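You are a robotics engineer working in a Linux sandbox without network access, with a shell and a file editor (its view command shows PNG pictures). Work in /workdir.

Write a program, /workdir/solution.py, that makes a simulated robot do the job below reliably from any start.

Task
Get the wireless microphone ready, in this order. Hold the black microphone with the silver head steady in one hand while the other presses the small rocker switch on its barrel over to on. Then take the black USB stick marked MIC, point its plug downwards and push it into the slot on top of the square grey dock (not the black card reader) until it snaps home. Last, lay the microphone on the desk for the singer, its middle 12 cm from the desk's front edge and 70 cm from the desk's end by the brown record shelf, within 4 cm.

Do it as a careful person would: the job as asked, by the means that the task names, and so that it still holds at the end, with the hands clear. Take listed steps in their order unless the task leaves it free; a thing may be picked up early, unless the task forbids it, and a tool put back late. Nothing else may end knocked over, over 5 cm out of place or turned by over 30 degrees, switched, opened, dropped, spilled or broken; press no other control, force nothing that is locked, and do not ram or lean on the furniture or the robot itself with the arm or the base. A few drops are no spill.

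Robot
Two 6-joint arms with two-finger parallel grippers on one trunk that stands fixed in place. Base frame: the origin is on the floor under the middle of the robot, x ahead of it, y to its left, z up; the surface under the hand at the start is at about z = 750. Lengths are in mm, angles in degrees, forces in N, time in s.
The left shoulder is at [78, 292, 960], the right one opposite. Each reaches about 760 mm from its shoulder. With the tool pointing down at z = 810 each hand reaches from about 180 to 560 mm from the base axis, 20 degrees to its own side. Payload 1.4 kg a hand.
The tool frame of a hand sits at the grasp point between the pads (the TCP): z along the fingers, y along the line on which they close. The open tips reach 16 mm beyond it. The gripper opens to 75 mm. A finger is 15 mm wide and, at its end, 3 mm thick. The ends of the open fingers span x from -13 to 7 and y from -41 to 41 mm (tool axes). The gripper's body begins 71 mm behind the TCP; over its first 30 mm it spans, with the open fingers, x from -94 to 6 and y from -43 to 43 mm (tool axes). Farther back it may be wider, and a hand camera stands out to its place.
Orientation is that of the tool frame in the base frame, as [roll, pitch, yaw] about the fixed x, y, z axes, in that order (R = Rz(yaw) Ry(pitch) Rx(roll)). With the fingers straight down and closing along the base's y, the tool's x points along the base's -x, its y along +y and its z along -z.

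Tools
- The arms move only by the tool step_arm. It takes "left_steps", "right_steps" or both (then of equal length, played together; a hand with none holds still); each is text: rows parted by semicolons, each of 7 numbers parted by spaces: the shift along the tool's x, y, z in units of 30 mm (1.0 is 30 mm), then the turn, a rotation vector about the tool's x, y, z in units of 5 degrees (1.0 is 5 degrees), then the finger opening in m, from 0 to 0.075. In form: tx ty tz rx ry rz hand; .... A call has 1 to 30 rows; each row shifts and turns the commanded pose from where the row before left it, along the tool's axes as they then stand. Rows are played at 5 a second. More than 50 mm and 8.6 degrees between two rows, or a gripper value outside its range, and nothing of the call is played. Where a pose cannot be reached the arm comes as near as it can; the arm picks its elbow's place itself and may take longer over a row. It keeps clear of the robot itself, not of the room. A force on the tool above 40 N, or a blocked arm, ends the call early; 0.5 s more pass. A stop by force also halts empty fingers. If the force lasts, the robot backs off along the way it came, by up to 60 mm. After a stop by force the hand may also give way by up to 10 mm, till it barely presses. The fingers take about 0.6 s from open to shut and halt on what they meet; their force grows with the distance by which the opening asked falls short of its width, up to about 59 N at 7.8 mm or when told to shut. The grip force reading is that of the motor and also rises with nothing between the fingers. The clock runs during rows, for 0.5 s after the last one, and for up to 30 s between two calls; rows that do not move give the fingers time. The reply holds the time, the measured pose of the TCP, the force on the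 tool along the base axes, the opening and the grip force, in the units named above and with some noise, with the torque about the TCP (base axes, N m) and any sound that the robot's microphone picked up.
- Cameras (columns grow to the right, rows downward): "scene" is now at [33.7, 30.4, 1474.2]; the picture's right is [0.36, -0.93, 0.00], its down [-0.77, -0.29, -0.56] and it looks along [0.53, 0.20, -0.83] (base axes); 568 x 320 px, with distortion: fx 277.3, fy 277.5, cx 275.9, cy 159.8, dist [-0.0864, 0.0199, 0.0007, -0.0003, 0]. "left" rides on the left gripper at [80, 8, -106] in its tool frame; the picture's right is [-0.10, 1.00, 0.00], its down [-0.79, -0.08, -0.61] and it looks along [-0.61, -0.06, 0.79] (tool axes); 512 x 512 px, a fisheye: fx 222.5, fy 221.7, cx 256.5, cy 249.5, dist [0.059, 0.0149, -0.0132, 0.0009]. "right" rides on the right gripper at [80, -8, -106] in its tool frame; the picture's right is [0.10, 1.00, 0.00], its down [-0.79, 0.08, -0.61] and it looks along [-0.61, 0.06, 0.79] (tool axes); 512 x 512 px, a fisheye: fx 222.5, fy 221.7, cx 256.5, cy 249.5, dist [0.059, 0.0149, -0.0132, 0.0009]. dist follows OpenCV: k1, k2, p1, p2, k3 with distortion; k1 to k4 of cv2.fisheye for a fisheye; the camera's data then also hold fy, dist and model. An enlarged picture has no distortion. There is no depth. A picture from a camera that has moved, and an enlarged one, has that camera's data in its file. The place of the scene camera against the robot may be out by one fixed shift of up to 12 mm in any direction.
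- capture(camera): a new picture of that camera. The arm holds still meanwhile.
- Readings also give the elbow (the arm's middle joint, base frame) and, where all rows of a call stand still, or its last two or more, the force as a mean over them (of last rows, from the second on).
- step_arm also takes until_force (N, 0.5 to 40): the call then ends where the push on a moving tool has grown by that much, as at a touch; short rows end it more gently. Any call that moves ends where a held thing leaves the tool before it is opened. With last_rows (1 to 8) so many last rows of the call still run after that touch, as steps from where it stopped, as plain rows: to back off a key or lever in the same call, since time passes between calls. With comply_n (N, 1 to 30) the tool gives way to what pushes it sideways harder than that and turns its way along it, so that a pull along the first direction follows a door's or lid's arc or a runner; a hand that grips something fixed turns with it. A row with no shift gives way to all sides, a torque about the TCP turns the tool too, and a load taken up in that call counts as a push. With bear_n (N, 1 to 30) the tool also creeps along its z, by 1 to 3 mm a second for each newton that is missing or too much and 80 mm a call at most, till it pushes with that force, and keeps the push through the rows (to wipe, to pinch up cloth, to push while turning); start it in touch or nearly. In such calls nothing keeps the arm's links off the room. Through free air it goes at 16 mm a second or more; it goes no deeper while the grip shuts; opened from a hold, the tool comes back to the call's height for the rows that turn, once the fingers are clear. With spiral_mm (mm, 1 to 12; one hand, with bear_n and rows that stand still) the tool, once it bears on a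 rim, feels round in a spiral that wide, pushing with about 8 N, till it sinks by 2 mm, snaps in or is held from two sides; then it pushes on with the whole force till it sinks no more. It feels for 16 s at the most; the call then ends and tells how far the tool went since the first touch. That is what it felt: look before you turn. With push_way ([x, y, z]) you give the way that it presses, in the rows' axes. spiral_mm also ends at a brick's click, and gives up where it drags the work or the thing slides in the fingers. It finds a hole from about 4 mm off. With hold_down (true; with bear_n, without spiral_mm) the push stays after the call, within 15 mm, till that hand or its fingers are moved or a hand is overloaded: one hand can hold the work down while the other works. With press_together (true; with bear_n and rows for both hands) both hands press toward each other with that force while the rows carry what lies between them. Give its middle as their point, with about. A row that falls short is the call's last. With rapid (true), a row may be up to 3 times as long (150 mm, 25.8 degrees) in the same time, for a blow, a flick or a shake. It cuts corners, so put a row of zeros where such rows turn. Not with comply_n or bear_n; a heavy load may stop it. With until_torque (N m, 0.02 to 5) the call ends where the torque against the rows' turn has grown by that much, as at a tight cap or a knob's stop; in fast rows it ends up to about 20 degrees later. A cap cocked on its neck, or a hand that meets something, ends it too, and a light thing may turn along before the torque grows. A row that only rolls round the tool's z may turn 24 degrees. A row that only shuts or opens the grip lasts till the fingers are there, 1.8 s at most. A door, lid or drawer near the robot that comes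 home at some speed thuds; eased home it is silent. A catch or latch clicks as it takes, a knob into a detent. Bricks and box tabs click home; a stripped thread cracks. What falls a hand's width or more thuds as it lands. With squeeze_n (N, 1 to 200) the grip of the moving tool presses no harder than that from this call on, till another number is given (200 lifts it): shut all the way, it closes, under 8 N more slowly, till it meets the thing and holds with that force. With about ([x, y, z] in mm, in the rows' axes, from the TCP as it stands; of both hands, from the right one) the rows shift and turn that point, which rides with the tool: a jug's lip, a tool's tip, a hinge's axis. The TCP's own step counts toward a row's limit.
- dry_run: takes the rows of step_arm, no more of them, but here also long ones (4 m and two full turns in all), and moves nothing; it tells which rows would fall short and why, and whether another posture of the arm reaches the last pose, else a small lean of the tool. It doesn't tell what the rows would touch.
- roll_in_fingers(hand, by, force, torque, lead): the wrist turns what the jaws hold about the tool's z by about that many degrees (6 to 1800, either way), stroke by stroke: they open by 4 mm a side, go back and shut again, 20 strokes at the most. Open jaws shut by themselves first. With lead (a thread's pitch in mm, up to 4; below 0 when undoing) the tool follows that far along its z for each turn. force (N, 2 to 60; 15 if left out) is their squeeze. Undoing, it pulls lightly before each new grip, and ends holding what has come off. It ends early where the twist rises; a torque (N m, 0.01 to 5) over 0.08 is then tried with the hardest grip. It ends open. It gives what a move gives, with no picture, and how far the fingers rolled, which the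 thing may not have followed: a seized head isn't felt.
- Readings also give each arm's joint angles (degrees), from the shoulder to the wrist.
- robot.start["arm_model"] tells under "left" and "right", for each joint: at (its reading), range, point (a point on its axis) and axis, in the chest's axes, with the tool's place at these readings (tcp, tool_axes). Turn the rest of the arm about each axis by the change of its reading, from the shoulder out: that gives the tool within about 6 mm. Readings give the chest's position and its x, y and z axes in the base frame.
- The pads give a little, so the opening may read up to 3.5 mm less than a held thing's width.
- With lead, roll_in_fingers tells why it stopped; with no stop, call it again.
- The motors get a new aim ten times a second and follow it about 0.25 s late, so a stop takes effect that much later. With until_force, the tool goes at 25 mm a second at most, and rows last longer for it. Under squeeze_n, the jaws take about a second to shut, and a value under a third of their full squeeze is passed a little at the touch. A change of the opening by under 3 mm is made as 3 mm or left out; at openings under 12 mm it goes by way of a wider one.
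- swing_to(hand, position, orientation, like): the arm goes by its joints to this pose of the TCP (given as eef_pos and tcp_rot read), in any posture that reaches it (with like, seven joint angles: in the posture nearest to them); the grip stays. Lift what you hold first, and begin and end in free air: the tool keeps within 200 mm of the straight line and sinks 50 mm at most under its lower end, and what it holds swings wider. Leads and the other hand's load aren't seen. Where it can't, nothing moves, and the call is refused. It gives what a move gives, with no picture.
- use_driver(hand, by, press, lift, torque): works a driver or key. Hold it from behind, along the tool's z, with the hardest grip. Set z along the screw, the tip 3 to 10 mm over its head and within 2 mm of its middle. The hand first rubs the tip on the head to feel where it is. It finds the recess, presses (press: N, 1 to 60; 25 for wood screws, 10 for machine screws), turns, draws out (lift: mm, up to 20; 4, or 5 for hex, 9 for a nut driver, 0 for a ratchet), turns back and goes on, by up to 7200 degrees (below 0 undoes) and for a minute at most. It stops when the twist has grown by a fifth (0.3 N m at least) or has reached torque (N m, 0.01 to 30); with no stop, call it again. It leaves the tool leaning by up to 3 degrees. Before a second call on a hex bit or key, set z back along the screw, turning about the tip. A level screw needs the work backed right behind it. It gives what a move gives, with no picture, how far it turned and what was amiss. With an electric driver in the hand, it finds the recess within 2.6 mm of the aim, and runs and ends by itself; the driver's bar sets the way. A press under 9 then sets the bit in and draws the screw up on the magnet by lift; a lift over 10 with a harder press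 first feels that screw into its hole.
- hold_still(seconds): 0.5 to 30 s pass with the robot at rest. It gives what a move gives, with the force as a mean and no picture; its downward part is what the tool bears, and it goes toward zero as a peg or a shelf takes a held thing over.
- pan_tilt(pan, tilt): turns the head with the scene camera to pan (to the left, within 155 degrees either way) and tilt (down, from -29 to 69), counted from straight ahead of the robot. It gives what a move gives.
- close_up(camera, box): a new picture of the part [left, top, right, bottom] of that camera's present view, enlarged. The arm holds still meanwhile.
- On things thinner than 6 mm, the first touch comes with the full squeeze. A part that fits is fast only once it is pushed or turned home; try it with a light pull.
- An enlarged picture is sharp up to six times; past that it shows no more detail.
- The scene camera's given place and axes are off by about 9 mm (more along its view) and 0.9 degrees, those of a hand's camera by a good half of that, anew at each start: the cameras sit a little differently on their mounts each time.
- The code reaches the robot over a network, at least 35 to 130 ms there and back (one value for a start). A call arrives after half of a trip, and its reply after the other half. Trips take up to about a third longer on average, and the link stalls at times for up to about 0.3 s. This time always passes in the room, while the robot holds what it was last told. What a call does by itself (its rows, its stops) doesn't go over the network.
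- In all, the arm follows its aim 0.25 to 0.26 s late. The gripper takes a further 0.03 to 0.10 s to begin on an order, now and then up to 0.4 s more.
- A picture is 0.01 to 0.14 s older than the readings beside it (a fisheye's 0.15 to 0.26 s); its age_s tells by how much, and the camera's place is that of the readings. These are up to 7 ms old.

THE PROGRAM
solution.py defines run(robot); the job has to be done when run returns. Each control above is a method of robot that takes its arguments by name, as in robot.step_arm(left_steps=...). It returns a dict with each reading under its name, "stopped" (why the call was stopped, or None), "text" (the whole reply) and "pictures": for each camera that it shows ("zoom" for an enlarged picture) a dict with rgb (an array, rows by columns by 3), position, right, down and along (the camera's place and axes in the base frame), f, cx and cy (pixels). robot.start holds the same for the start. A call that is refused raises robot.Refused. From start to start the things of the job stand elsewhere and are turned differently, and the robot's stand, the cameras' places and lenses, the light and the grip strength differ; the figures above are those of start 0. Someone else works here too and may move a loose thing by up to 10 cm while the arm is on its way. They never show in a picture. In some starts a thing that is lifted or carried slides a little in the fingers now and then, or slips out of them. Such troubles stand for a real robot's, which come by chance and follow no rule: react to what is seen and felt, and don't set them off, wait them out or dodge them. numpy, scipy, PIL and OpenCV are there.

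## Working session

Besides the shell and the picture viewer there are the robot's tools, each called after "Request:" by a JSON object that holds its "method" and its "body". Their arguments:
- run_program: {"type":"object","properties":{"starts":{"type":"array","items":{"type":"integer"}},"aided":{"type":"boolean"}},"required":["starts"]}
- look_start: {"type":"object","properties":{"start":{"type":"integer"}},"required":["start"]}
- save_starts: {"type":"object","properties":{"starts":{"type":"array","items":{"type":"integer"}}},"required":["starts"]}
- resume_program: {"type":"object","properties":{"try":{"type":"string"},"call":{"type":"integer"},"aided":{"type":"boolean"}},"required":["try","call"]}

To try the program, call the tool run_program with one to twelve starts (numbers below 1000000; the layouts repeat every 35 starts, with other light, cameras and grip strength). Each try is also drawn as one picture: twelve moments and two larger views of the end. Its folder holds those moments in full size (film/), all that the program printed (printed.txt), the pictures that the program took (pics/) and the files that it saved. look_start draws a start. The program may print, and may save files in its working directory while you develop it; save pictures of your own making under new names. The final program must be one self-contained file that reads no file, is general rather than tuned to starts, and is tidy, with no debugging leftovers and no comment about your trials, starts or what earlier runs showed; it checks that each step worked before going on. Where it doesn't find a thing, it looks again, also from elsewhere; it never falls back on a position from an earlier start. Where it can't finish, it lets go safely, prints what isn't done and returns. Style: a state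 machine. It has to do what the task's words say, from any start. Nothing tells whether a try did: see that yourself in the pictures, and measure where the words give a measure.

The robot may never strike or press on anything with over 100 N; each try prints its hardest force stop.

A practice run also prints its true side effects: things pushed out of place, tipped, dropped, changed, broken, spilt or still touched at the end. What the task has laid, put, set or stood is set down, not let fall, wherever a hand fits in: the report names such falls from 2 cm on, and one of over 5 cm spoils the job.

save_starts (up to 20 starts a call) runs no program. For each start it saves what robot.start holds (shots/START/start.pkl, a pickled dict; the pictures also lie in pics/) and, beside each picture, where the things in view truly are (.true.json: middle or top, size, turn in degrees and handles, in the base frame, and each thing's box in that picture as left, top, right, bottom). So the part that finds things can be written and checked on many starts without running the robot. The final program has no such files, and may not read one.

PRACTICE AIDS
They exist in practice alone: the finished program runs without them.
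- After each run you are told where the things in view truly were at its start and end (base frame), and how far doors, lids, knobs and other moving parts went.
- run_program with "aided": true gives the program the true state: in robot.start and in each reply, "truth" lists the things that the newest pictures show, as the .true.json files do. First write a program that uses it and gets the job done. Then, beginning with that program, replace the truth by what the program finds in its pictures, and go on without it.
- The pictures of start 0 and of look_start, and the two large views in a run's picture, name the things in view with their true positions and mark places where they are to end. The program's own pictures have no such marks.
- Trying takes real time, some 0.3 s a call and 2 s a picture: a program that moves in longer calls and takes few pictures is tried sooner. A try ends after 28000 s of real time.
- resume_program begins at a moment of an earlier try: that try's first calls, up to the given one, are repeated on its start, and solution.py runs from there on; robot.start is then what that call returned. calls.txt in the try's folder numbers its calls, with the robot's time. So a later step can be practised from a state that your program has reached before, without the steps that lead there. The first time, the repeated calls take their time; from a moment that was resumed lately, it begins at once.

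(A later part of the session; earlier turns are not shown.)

View /workdir/dev/v.png

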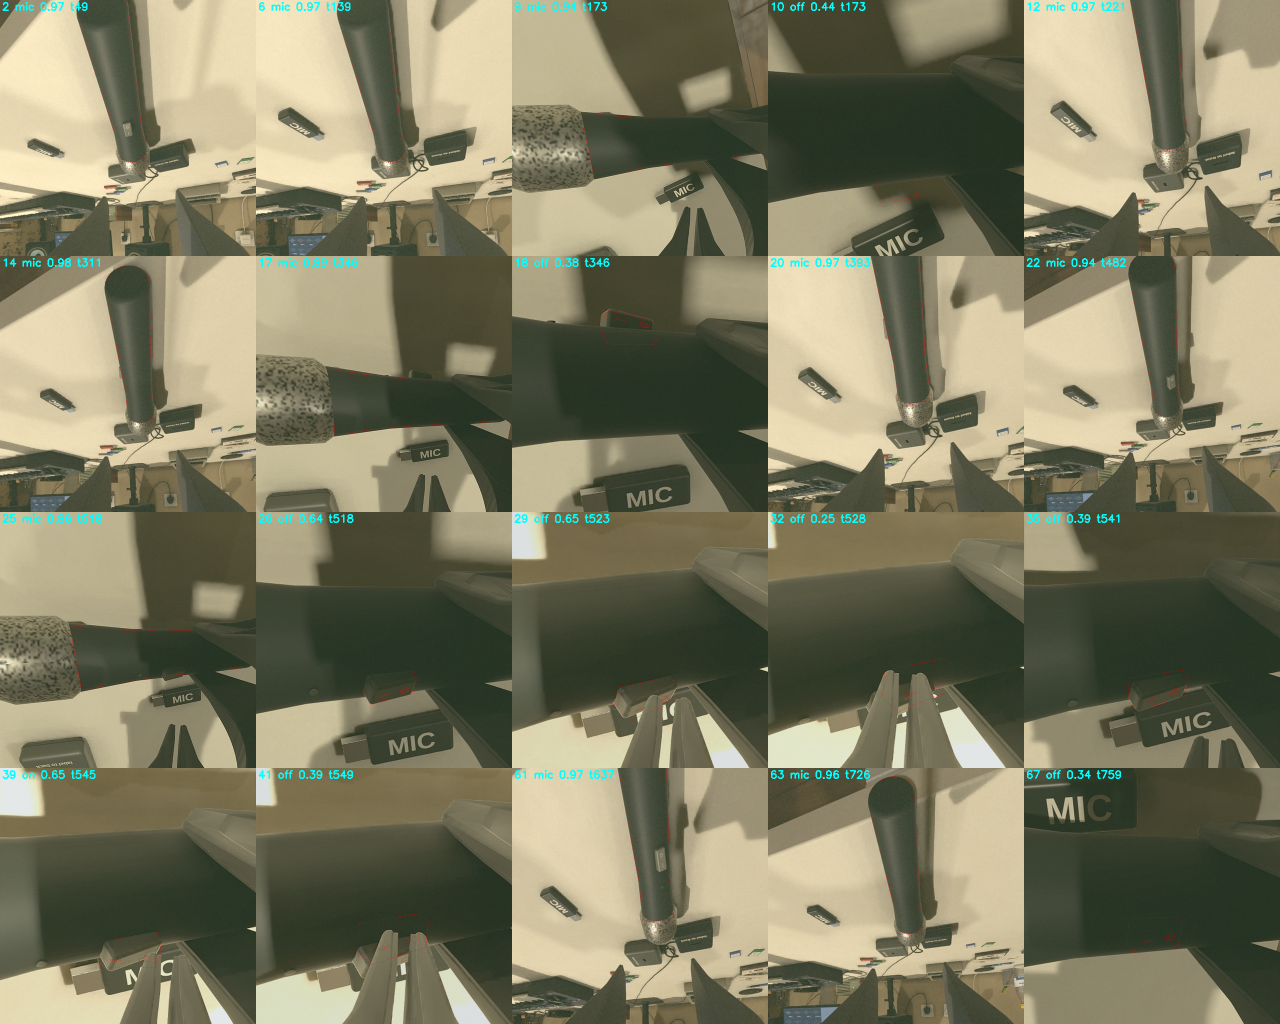

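```bash
cd /workdir && wc -l src/*
```

```text
  166 src/p1_geometry.py
  235 src/p2_vision.py
  221 src/p3_things.py
  356 src/p4_arm.py
  246 src/p5_plans.py
  566 src/p6_job.py
 1790 total
```

```bash
cd /workdir && cat src/p6*
```

```text
# ---------------------------------------------------------------- the job

HEAD_POSES = (3, 54), (-10, 50), (14, 58)
PRESS_AIMS = (0, 0), (-1.5, -2), (2, 0), (-1, 3)  # along and across the switch
PRESSING_GAP = 3  # if the lower fingertip misses the end of the switch, the other one lands on it
SWITCH_LIKENESS, LEAST_LIKENESS, SURE_LIKENESS = 0.53, 0.7, 0.82
HIDDEN_ROLL, STROKE = 135, 36  # a rolling microphone stops where its switch meets the desk
MOST_SETBACKS = 12


class Job:
    """The state machine: each state is a method that does its step, checks it and names the next state."""

    def __init__(self, robot):
        self.link = Link(robot)
        self.left, self.right = Arm(self.link, "left"), Arm(self.link, "right")
        self.mic = Thing("microphone", MIC, MIC_BODY)
        self.stick = Thing("MIC stick", STICK, STICK_BODY)
        self.dock = Thing("dock", DOCK, DOCK_BODY)
        self.desk = self.goal = self.right_grip = self.press = self.dock_home = None
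        self.clutter, self.corners = Balls(), []
        self.switched = self.waiting = self.plugged = self.laid = False
        self.setbacks = self.blind_looks = self.roll_due = self.presses = self.levelings = self.layings = 0
        self.laying_bias = np.zeros(3)

    # ---- helpers

    def obstacles(self, *but):
        """All that is in the way, but for these things and arms and what the arms hold."""
        but += tuple(arm.thing for arm in but if isinstance(arm, Arm))
        parts = [part for part in (self.mic, self.stick, self.dock, self.left, self.right) if part not in but]
        return sum((part.balls() for part in parts), self.clutter + CHEST)

    def park(self, arm):
        if arm.reading.gap_to(PARKED[arm.side])[0] > 20:
            arm.travel(PARKED[arm.side].moved(arm.shift, arm.turn), self.obstacles(arm))

    def retreat(self, arm):
        """Takes an empty hand out of whatever it was doing."""
        arm.lead[:] = 0
        if arm.pose.p[2] < DESK + 200:
            with suppress(Setback):
                if arm.opening > 3:
                    arm.fingers(max(arm.asked_opening, min(arm.opening + 25, 75)))
                arm.move(arm.pose.moved(-30 * arm.pose.R[:, 2] + 35 * UP), within=20, tries=2)
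        arm.forget_bearings()
        with suppress(Setback):
            self.park(arm)

    def find(self, thing, finder, whole, places, margin):
        """Looks closely at one place after the other; gives the view that shows the thing."""
        best, shown = LEAST_LIKENESS, None
        for place in places:
            view = View(self.link.enlarge("scene", whole, place[None], margin))
            pose, score = finder(view, place)
            say("find", thing.name, place, round(score, 2), pose and (pose.p, round(bearing(pose.R[:, 0])), round(roll_of(pose))))
            if score > best:
                thing.place, best, shown = pose, score, view
            if best > SURE_LIKENESS:
                break
        if not shown:
            self.blind_looks += 1
            raise Setback(f"the {thing.name} is not in sight")
        return shown

    def pick(self, arm, thing, grip, opening, widths, height=30):
        goal = thing.pose @ grip
        arm.asked_opening = opening
        arm.travel(goal.moved((height + 45) * UP), self.obstacles(arm))
        arm.sight(thing, 50, 4)
        arm.move(goal.moved(height * UP), tries=2)
        arm.sight(thing, 12, 1)
        arm.move(goal.moved(18 * UP), step=10, tries=2)
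        arm.touch_down(goal)
        say("touched", arm.shift, arm.turn, arm.pose @ TIP - goal @ TIP)
        arm.fingers(0)
        if not widths[0] < arm.opening < widths[1]:
            raise Setback(f"the {arm.side} hand has missed the {thing.name}")
        arm.take(thing)

    def set_down(self, arm, place, opening):
        """The desk takes the weight before the fingers open, and they open a little at first: round things roll."""
        goal = place @ arm.grip.inv()
        arm.move(goal.moved(10 * UP), step=6, tries=2)
        arm.move(goal, step=3, within=3, tries=2)
        resting = arm.joints(goal)
        arm.send([tool_at(arm.side, resting + share * (arm.lead + arm.burden(resting))) for share in np.linspace(1, 0, 5)])
        arm.way[:] = arm.lead[:] = 0
        arm.thing.place = place
        arm.release(arm.opening + 4)
        arm.fingers(opening)
        arm.move(arm.pose.moved(70 * UP), within=15)

    def put_back(self, arm):
        place = plan_rest(arm.thing, self.obstacles(arm))
        raised = (lifted(place) if arm.thing is self.mic else place).moved(12 * UP)
        arm.move(arm.pose.moved(12 * UP), step=6, tries=1)
        arm.travel(raised @ arm.grip.inv(), self.obstacles(arm))
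        self.set_down(arm, place, 60 if arm.thing is self.mic else 40)
        self.park(arm)

    def put_stick_down(self):
        """From the grip on its tail: the plug meets the desk first, and the stick pivots flat."""
        right, stick = self.right, self.stick
        tool = plan_putting_down(stick.place, right.hold, self.desk, self.obstacles(right))
        right.travel(tool.moved(35 * UP), self.obstacles(right))
        right.grip = right.hold
        self.set_down(right, tool @ right.hold, 40)
        right.forget_bearings()
        self.park(right)

    def see_switch(self, doubt, twist, span):
        """The right hand takes its bearings from the held microphone, which can pivot in the pads, and from its switch.
        Tells how well the switch fits as off and as on."""
        left, right, mic = self.left, self.right, self.mic
        seen = right.observe(mic, doubt, twist, right.covers())
        left.hold = Pose(PAD, turn(mic.pose.way_to(seen)[1] @ left.pose.R * LEFT)) @ Pose(-PAD) @ left.hold
        right.adopt(seen, mic.pose)
        view = right.look((mic.pose @ (SWITCH - 8 * UP))[None], 30)
        view.boost(mic.pose @ SWITCH)
        (off, off_fit), (on, on_fit) = (find_switch(view, mic.pose, state, right.covers(), span) for state in (SWITCH_OFF, SWITCH_ON))
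        if max(on_fit, off_fit) > (0.66 if span else 0.55):
            seen = on if on_fit > off_fit else off
            left.hold = left.hold @ Pose(R=turn(roll_of(mic.pose.inv() @ seen) * AHEAD))
            right.shift += mic.pose @ SWITCH - seen @ SWITCH
        return off_fit, on_fit

    def insist_on_switch(self, fits, least=-35, most=55):
        """A microphone that has slipped can lie with its switch turned away; it has to be rolled then."""
        roll = roll_of(self.left.grip.inv() @ self.left.hold) if max(fits) > SWITCH_LIKENESS else HIDDEN_ROLL
        if not least < roll < most:
            self.roll_due = -roll
            raise Setback("the switch faces away")

    def over_switch(self, height):
        aside = PRESS_AIMS[self.presses % len(PRESS_AIMS)]
        return self.press.moved(self.mic.pose @ (PRESS_POINT + (*aside, height)) - self.press @ FINGER_END)

    def plug_in_dock(self):
        return self.dock.pose.inv() @ (self.stick.pose @ PLUG)

    def bear_down(self, steps):
        """Leads the stick through poses on the dock, each with a push into it; a more upright one, if the dock lies aslant."""
        right = self.right
        push = right.push(right.hold @ PLUG, -unit(self.dock.pose.R[:, 2] + UP))
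        right.follow([right.joints(self.dock.pose @ stick @ right.hold.inv()) for stick, _ in steps], [force * push for _, force in steps])
        say("plug", self.plug_in_dock(), SEATED.way_to(self.dock.pose.inv() @ self.stick.pose)[1], right.shift)

    def see_plug(self, doubt=8, twist=1):
        """Where the plug is against the slot. The light dock gives way to it, so any change is put down to the dock."""
        self.dock.place = self.right.observe(self.dock, doubt, twist, self.right.covers())
        say("seen", self.plug_in_dock())
        return self.plug_in_dock()

    def see_depth(self):
        """How deep the upright plug is. The camera then looks too flatly at the dock to tell how that is turned."""
        axes = self.dock.place.R
        depth = -self.see_plug(12, 1.5)[2]
        self.dock.place = Pose(self.dock.place.p, axes)
        return depth

    # ---- states

    def clear_hands(self):
        for arm in (self.right, self.left):
            if arm.pose.p[2] < DESK + 200:
                arm.move(arm.pose.moved((-30, 0, 70)), within=20)
            self.park(arm)
        return self.survey

    def survey(self):
        pan, tilt = HEAD_POSES[self.blind_looks % len(HEAD_POSES)]
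        self.link.call("pan_tilt", pan=pan, tilt=tilt)
        self.link.call("hold_still", seconds=0.6)
        whole = View(self.link.call("capture", camera="scene")["pictures"]["scene"])
        desk = Desk(whole, self.desk and self.desk.corner)
        if not self.right.thing:
            view = self.find(self.mic, find_mic, whole, desk.spots(180, 34, 3, self.mic.place), 100)
            if not self.desk:
                self.goal = desk.corner @ (SINGERS_PLACE * magnification(view, self.mic.place))
                say("scale", magnification(view, self.mic.place))
        if not self.plugged:
            self.find(self.dock, find_dock, whole, desk.spots(70, 70, 7, self.dock.place, grey=True), 70)
        if self.right.thing:
            return self.aim_stick
        if not self.plugged:
            self.find(self.stick, find_stick, whole, desk.spots(50, 18, 8, self.stick.place), 40)
        self.desk, self.clutter = desk, desk.clutter(self.mic.balls() + self.dock.balls() + self.stick.balls())
        say("goal", self.goal)
        if self.plugged:
            return self.check_place
        if not self.switched:
            return self.roll_mic if self.roll_due else self.gauge_cameras
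        return self.level_dock if self.dock.pose.R[2, 2] < 0.97 and self.levelings < 2 else self.take_stick

    def gauge_cameras(self):
        for arm in (self.right, self.left):
            if arm.lens_shift is None:
                errors, arm.asked_opening = [], 66
                for swing in (0, 35, -35):
                    arm.travel(plan_gauging(arm.side, swing, self.desk, self.obstacles(arm)), self.obstacles(arm))
                    errors.append(arm.camera_error())
                    if errors[-1][0] > 0.85:
                        break
                _, arm.lens_shift = max(errors, key=lambda error: error[0])
                self.park(arm)
        return self.take_mic

    def take_mic(self):
        left, mic, obstacles = self.left, self.mic, self.obstacles(self.mic, self.left)
        along, best_lean, widths = (-15, 15, (29, 39)) if self.plugged else (-65, 45, (29, 32.5))  # the barrel tapers
        grips = [(room_for("left", 60, obstacles, mic.pose @ mic_grip(lean, along)), lean) for lean in (45, 30, 15, 0)]
        room, lean = max(grips, key=lambda item: min(item[0], 10) - abs(item[1] - best_lean) / 30)
        say("mic grips", grips)
        if room < 0:
            raise Setback("the left hand does not reach the microphone")
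        self.pick(left, mic, mic_grip(lean, along), 60, widths, 65)
        left.move(lifted(mic.place) @ left.grip.inv(), step=6, tries=3)
        return self.lay_mic if self.plugged else self.offer_mic

    def roll_mic(self):
        """The hand tilts to and fro about the barrel, shut one way and loose the other: let free, it would roll off."""
        left, mic, obstacles = self.left, self.mic, self.obstacles(self.mic, self.left)

        def tilted(angle, grip):
            return mic.place @ Pose(R=turn(angle * AHEAD)) @ grip

        grip = neck_grip(max((0, 15, 30, 45), key=lambda lean: min(12, *(
            room_for("left", 60, obstacles, tilted(angle, neck_grip(lean))) for angle in (0, STROKE))) - lean / 15))
        self.pick(left, mic, grip, 60, (31, 41), 65)
        loose, strokes = left.opening + 5, int(abs(self.roll_due) / STROKE) + 1
        roll, self.roll_due = self.roll_due / strokes, 0
        left.release(0)
        for outward in (True, False) * strokes:
            shut = outward == (roll > 0)
            left.fingers(0 if shut else loose)
            if left.opening < 28:
                raise Setback("the left hand has lost the microphone")
            shares = np.linspace(0, 1, 8)[1:]
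            left.follow([left.joints(tilted(abs(roll) * (share if outward else 1 - share), grip).moved(shut * 30 * share * (1 - share) * UP))
                         for share in shares])
            left.move(tilted(abs(roll) * outward, grip), step=3, within=2.5, tries=2)
            tr(self, f"stroke {outward} {shut}")
        left.fingers(loose)
        left.fingers(60)
        left.move(left.pose.moved(70 * UP), within=15)
        self.park(left)
        return self.survey

    def offer_mic(self):
        left, right = self.left, self.right
        offered, self.press = plan_press(self.mic.place, left.hold, self.desk, self.obstacles(left, right))
        left.move(offered @ left.hold.inv(), step=12, tries=3)
        left.relax()
        right.asked_opening = PRESSING_GAP
        right.travel(self.press.moved(60 * UP), self.obstacles(right))
        right.sight(self.mic, 70, 5)
        off_fit, on_fit = self.see_switch(25, 3, 120)
        self.switched = on_fit > max(off_fit + 0.2, LEAST_LIKENESS)
        if self.switched:
            return self.return_mic
        self.insist_on_switch((off_fit, on_fit))
        return self.press_switch

    def press_switch(self):
        left, right = self.left, self.right
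        fits = []
        for doubt, height, span in ((20, 25, 24), (10, 9, 0)):
            right.move(self.over_switch(height), step=6, tries=3)
            fits += self.see_switch(doubt, doubt / 8, span)
        self.insist_on_switch(fits)
        right.trim(FINGER_END, self.over_switch(6) @ FINGER_END, 1.2, tries=4)
        say("tip", self.mic.pose.inv() @ (right.pose @ FINGER_END) - PRESS_POINT)
        self.link.sounds = ""
        right.follow([right.joints(self.over_switch(height)) for height in (4, 2, 0, -1)])
        holding, touching = joints_for("left", left.aim), joints_for("right", right.aim)

        def squeeze(*pushes):
            """Both hands share the push. It goes into the switch and toward its end, which both help to tip it."""
            forces = [self.mic.pose.R @ (along, 0, -into) for into, along in pushes]
            self.link.play({right: [tool_at("right", touching + right.push(FINGER_END, force)) for force in forces],
                            left: [tool_at("left", holding - left.push(left.hold @ PRESS_POINT, force)) for force in forces]})

        for push in (0.7, 0.2), (1.2, 0.7), (1.6, 1.3), (2.0, 1.9), (2.5, 2.4):
            squeeze(push, push)
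            if "click" in self.link.sounds:
                break
        tr(self, f"pressed {push}", "right")
        squeeze(np.divide(push, 2), (0, 0))
        right.move(self.over_switch(40), step=8, tries=2)
        off_fit, on_fit = self.see_switch(25, 7, 24)
        self.switched = on_fit > off_fit + (0 if "click" in self.link.sounds else 0.2)
        self.presses += 1
        if not self.switched and self.presses % len(PRESS_AIMS) == 0:
            self.insist_on_switch(fits, -25, 25)
            raise Setback("the switch has not gone over")
        return self.return_mic if self.switched else self.press_switch

    def return_mic(self):
        left, right = self.left, self.right
        right.move(right.pose.moved(50 * UP), within=15)
        right.forget_bearings()
        self.park(right)
        self.put_back(left)
        return self.survey

    def level_dock(self):
        """A dock that lies aslant on something would rock under the plug: two fingers hook its high side and draw it off."""
        right, dock = self.right, self.dock
        downhill = unit(dock.pose.R[:, 2] * [1, 1, 0])

        def hook(behind, height):
            return leaning(-UP, downhill, 48, TIP, dock.pose.p * [1, 1, 0] - behind * downhill + (DESK + height) * UP)

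        self.levelings += 1
        right.asked_opening = 26
        if room_for("right", 26, self.obstacles(right, dock), hook(68, 38)) < 0:
            return self.take_stick
        right.travel(hook(35, 125), self.obstacles(right))
        right.sight(dock, 50, 5)
        right.move(hook(55, 75), tries=2)
        right.sight(dock, 12, 1.5)
        right.move(hook(68, 38), step=6, tries=2)
        right.move(hook(18, 33), step=3, tries=1)
        self.retreat(right)
        return self.survey

    def take_stick(self):
        stick, obstacles = self.stick, self.obstacles(self.stick, self.left, self.right)
        up = round(roll_of(stick.pose) / 90) * 90
        up = 180 if up == -180 else up
        widths = (4, 12) if up % 180 else (14, 22)
        _, side, lean = plan_insertion(self.dock.pose, obstacles, up)[0]
        self.right_grip = tail_grip(side, lean)
        taker, grip = (self.right, desk_grip(up, 1, STEEP - 90, -5)) if side == up else (self.left, desk_grip(up, -1, 5, 4))
        say("insertion", _, side, lean, "room", room_for(taker.side, 40, obstacles, stick.pose @ grip))
        if room_for(taker.side, 40, obstacles, stick.pose @ grip) > 8:
            self.pick(taker, stick, grip, 40, widths)
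            taker.move(taker.pose.moved(30 * UP), step=10, within=8)
            return self.aim_stick if taker is self.right else self.hand_over
        moves = []
        for arm in (self.left, self.right):
            for camera in (-1, 1):
                room, hold = max(((room_for(arm.side, 40, obstacles, stick.pose @ hold) - lean / 9, hold) for lean in (0, 15, 30)
                                  for hold in [desk_grip(up, camera, lean, -6)]), key=lambda item: item[0])
                if room > 0:
                    merit, pose = plan_move(stick.pose, arm.side, hold, (taker.side, grip), self.desk, obstacles)
                    moves.append((min(room, merit), arm, hold, pose))
        if not moves:
            raise Setback("neither hand reaches the MIC stick")
        _, arm, hold, pose = max(moves, key=lambda move: move[0])
        say("move stick", _, arm.side, stick.pose.way_to(pose))
        self.pick(arm, stick, hold, 40, widths)
        arm.move(arm.pose.moved(15 * UP), step=8, within=6)
        arm.travel(pose.moved(15 * UP) @ arm.grip.inv(), self.obstacles(arm))
        self.set_down(arm, pose, 40)
        self.park(arm)
        return self.survey

    def hand_over(self):
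        """The left hand offers the stick, and the right one closes in on its tail."""
        left, right, stick = self.left, self.right, self.stick
        left.forget_bearings()
        left.gauge_hold(8)
        for _ in range(3):
            planned = left.hold
            offered = plan_handover(planned.inv(), self.right_grip, self.desk, self.obstacles(left, right))
            left.travel(offered @ planned.inv(), self.obstacles(left))
            left.relax()
            left.gauge_hold(6)
            if planned.gap_to(left.hold)[1] < 8:
                break
        else:
            raise Setback("the MIC stick keeps turning in the left hand")
        right.asked_opening = 54
        goal = stick.pose @ self.right_grip
        right.travel(goal.moved(-STAND_OFF * goal.R[:, 2]), self.obstacles(right))
        for doubt, back in ((31, 25), (14, 6), (9, 0)):
            if not left.guide(right, doubt) and doubt > 30:
                raise Setback("the hands do not see each other")
            right.move(goal.moved(-back * goal.R[:, 2]), step=8, within=2.5, tries=3)
        right.fingers(0)
        if right.opening < 4:
            raise Setback("the right hand has missed the MIC stick")
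        right.take(stick)
        left.release(40)
        left.move(left.pose.moved(-60 * left.pose.R[:, 2]), within=15)
        self.park(left)
        return self.aim_stick

    def aim_stick(self):
        right, dock = self.right, self.dock
        self.dock_home = self.dock_home or dock.place
        right.travel(plan_gauging("right", 0, self.desk, self.obstacles(right)), self.obstacles(right))
        right.gauge_hold(10)
        right.travel(dock.pose @ SEATED.moved(67 * UP) @ right.hold.inv(), self.obstacles(right))
        right.sight(dock, 50, 5)
        right.move(dock.pose @ SEATED.moved(37 * UP) @ right.hold.inv(), step=8, tries=2)
        right.sight(dock, 12, 1.5)
        right.gauge_hold(6)
        return self.enter_slot

    def enter_slot(self):
        """A corner of the tilted plug is drawn over the dock till it drops into the slot."""
        right, dock = self.right, self.dock
        corner = plan_corner(right.reading @ right.pose.inv() @ dock.pose, right.hold, dock.pose.p - self.dock_home.p, self.corners,
                             self.obstacles(right, dock))
        say("corners", np.array(corner), "drift", self.dock_home.way_to(dock.pose))
        self.corners.append(corner)
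        way = np.sign(corner)
        start = way * (-4, -3, 0)
        right.move(dock.pose @ entering(corner, 1, start + 9 * UP) @ right.hold.inv(), step=5, within=3, tries=2)
        right.gauge_hold(3)
        right.sight(dock, 8, 1)
        say("seen", self.plug_in_dock())
        if np.linalg.norm((self.plug_in_dock() - start)[:2]) > 2:
            right.move(dock.pose @ entering(corner, 1, start + 7 * UP) @ right.hold.inv(), step=3, tries=1)
            self.see_plug()
        untouched = dock.pose
        self.bear_down([(entering(corner, 1, start + height * UP), force) for height, force in ((5, 0), (3, 0), (2, 0.1), (1, 0.5), (0, 0.8))])
        top, last = -9, 99
        for drag in range(7):
            plug = self.see_plug()
            sinking, last = 2.6 < plug[2] < last - 0.7, plug[2]
            top = max(top, 2.3 if sinking else plug[2])
            caught = plug[2] < max(top - 1.9, -1.5) and np.all(np.abs(plug[:2]) < (2.8, 1.8))
            spent = drag == 6 or (plug * way).max() > 4.5 or np.any(np.greater(untouched.gap_to(dock.pose), (14, 11)))
            if caught and (spent or plug[2] < -1.5 or plug[0] * way[0] > -0.75):
                return self.straighten
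            if spent:
                return self.withdraw_plug
            pull = (way * min(2 + 2 * drag, 9) + np.clip(-plug, -6, 6) * (1, 1, 0)) * (0.2 if sinking else 1)
            self.bear_down([(entering(corner, 1, plug + share * pull - 2.5 * UP), 1 + 0.1 * drag) for share in (0.4, 0.7, 0.85, 1)])

    def withdraw_plug(self):
        right = self.right
        right.move(right.pose.moved(-(12 - self.plug_in_dock()[2]) * self.stick.pose.R[:, 0]), step=3, tries=3)
        if len(self.corners) % 6 == 0:
            raise Setback("the plug does not go into the slot")
        self.see_plug(15, 2)
        if len(self.corners) % 2:
            return self.enter_slot
        right.move(right.pose.moved(30 * UP), within=10)
        return self.aim_stick

    def straighten(self):
        """The corner is kept against the slot's walls while the stick comes upright and sinks."""
        corner, place = self.corners[-1], self.plug_in_dock()
        for shares in np.linspace(11 / 12, 0, 12).reshape(3, 4):
            place[2] = self.plug_in_dock()[2] - 1
            self.bear_down([(entering(corner, share, place + 3 * share * np.sign(corner)), 1.3) for share in shares])
        self.bear_down([(upright(self.plug_in_dock()), force) for force in (2, 2.5, 3)])
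        depth = self.see_depth()
        say("upright", self.plug_in_dock())
        return self.push_home if depth > 2 else self.withdraw_plug

    def push_home(self):
        """Each push rises and falls within one call, so that the soft arm is never left straining."""
        self.link.sounds = ""
        stick = upright(self.plug_in_dock())
        for peak in (11, 14, 17, 20, 24, 28, 32):
            with suppress(Setback):
                self.bear_down([(stick, 2 + share * (peak - 2)) for share in (0.25, 0.5, 0.7, 0.85, 1, 1, 0.7, 0.4, 0.15, 0)])
            if "snap" in self.link.sounds or peak == 14 and self.see_depth() < 6:
                break
        with suppress(Setback):
            self.bear_down([(upright(self.plug_in_dock()), force) for force in (1, 0.5)])
        return self.restore_dock if "snap" in self.link.sounds else self.withdraw_plug

    def restore_dock(self):
        """A dock that the plug has dragged far is slid back by the stick, as far as there is room."""
        right, dock = self.right, self.dock
        shift, by = dock.pose.way_to(self.dock_home)
        say("dock off by", shift, by)
        if np.hypot(*shift[:2]) > 35 or abs(by[2]) > 20:
            obstacles = self.obstacles(right, dock)
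            seat, grip = upright(self.plug_in_dock()), right.hold.inv()
            with suppress(Setback):
                for place in dock.pose.line_to(dock.pose.moved(0.7 * shift * (1, 1, 0), 0.7 * by * UP), 8, 5):
                    if room_for("right", 20, obstacles, place @ seat @ grip, 0) < 0:
                        break
                    dock.place = place
                    self.bear_down([(seat, 0.5)])
        return self.leave_stick

    def leave_stick(self):
        right = self.right
        self.plugged, self.stick.place = True, self.dock.pose @ SEATED
        with suppress(Setback):
            right.relax()
        right.release(36)
        right.move(right.pose.moved(-25 * right.pose.R[:, 2] + 45 * UP), step=8, within=15)
        right.forget_bearings()
        self.park(right)
        return self.survey

    def check_place(self):
        miss = (self.goal - self.mic.pose.p) * [1, 1, 0]
        say("miss", miss)
        self.laid = self.layings > 0 and np.linalg.norm(miss) < 8 + 4 * self.layings
        if self.laid or self.layings > 4:
            return None
        if self.layings > 1 and np.linalg.norm(miss) < 40:
            self.laying_bias += 0.7 * miss
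        return self.take_mic

    def lay_mic(self):
        left, obstacles = self.left, self.obstacles(self.left)
        place = plan_laying(self.mic.place, left.grip, self.goal + self.laying_bias, self.desk, obstacles)
        left.travel(lifted(place) @ left.grip.inv(), obstacles)
        self.set_down(left, place, 60)
        self.layings += 1
        self.park(left)
        return self.survey

    def recover(self):
        """Frees the hands and looks again. A stick in the right hand first waits low over the desk; the next time it
        is put down, to be taken anew."""
        left, right = self.left, self.right
        for arm in (right, left):
            if arm.thing and arm.opening < 3:
                arm.release(0)
            if not arm.thing:
                self.retreat(arm)
        if left.thing:
            self.put_back(left)
        if right.thing:
            self.waiting = not self.waiting and self.setbacks <= MOST_SETBACKS
            with suppress(Setback):
                right.move(right.pose.moved(30 * UP), within=20, tries=2)
            if self.waiting:
                right.travel(plan_waiting(right.hold, self.desk, self.obstacles(right)), self.obstacles(right))
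                right.forget_bearings()
            else:
                self.put_stick_down()
        return self.survey

    def give_up(self):
        """What the hands still hold is put back, or else set down where it is."""
        with suppress(Setback):
            self.recover()
        for arm in (self.right, self.left):
            if arm.thing:
                with suppress(Setback):
                    arm.move(arm.pose.moved(-(arm.thing.balls().height() + 2) * UP), step=5, tries=2)
                with suppress(Setback):
                    arm.release(arm.opening + 4)
            self.retreat(arm)
        return None


def run(robot):
    job = Job(robot)
    state = job.clear_hands
    while state:
        try:
            state = state()
        except Setback as setback:
            print(f"{state.__name__}: {setback}")
            job.setbacks += 1
            state = job.recover if job.setbacks <= MOST_SETBACKS else job.give_up
    for done, step in ((job.switched, "switch the microphone on"), (job.plugged, "plug the MIC stick into the dock"),
                       (job.laid, "lay the microphone at the singer's place")):
        print("done:" if done else "NOT done:", step)
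```

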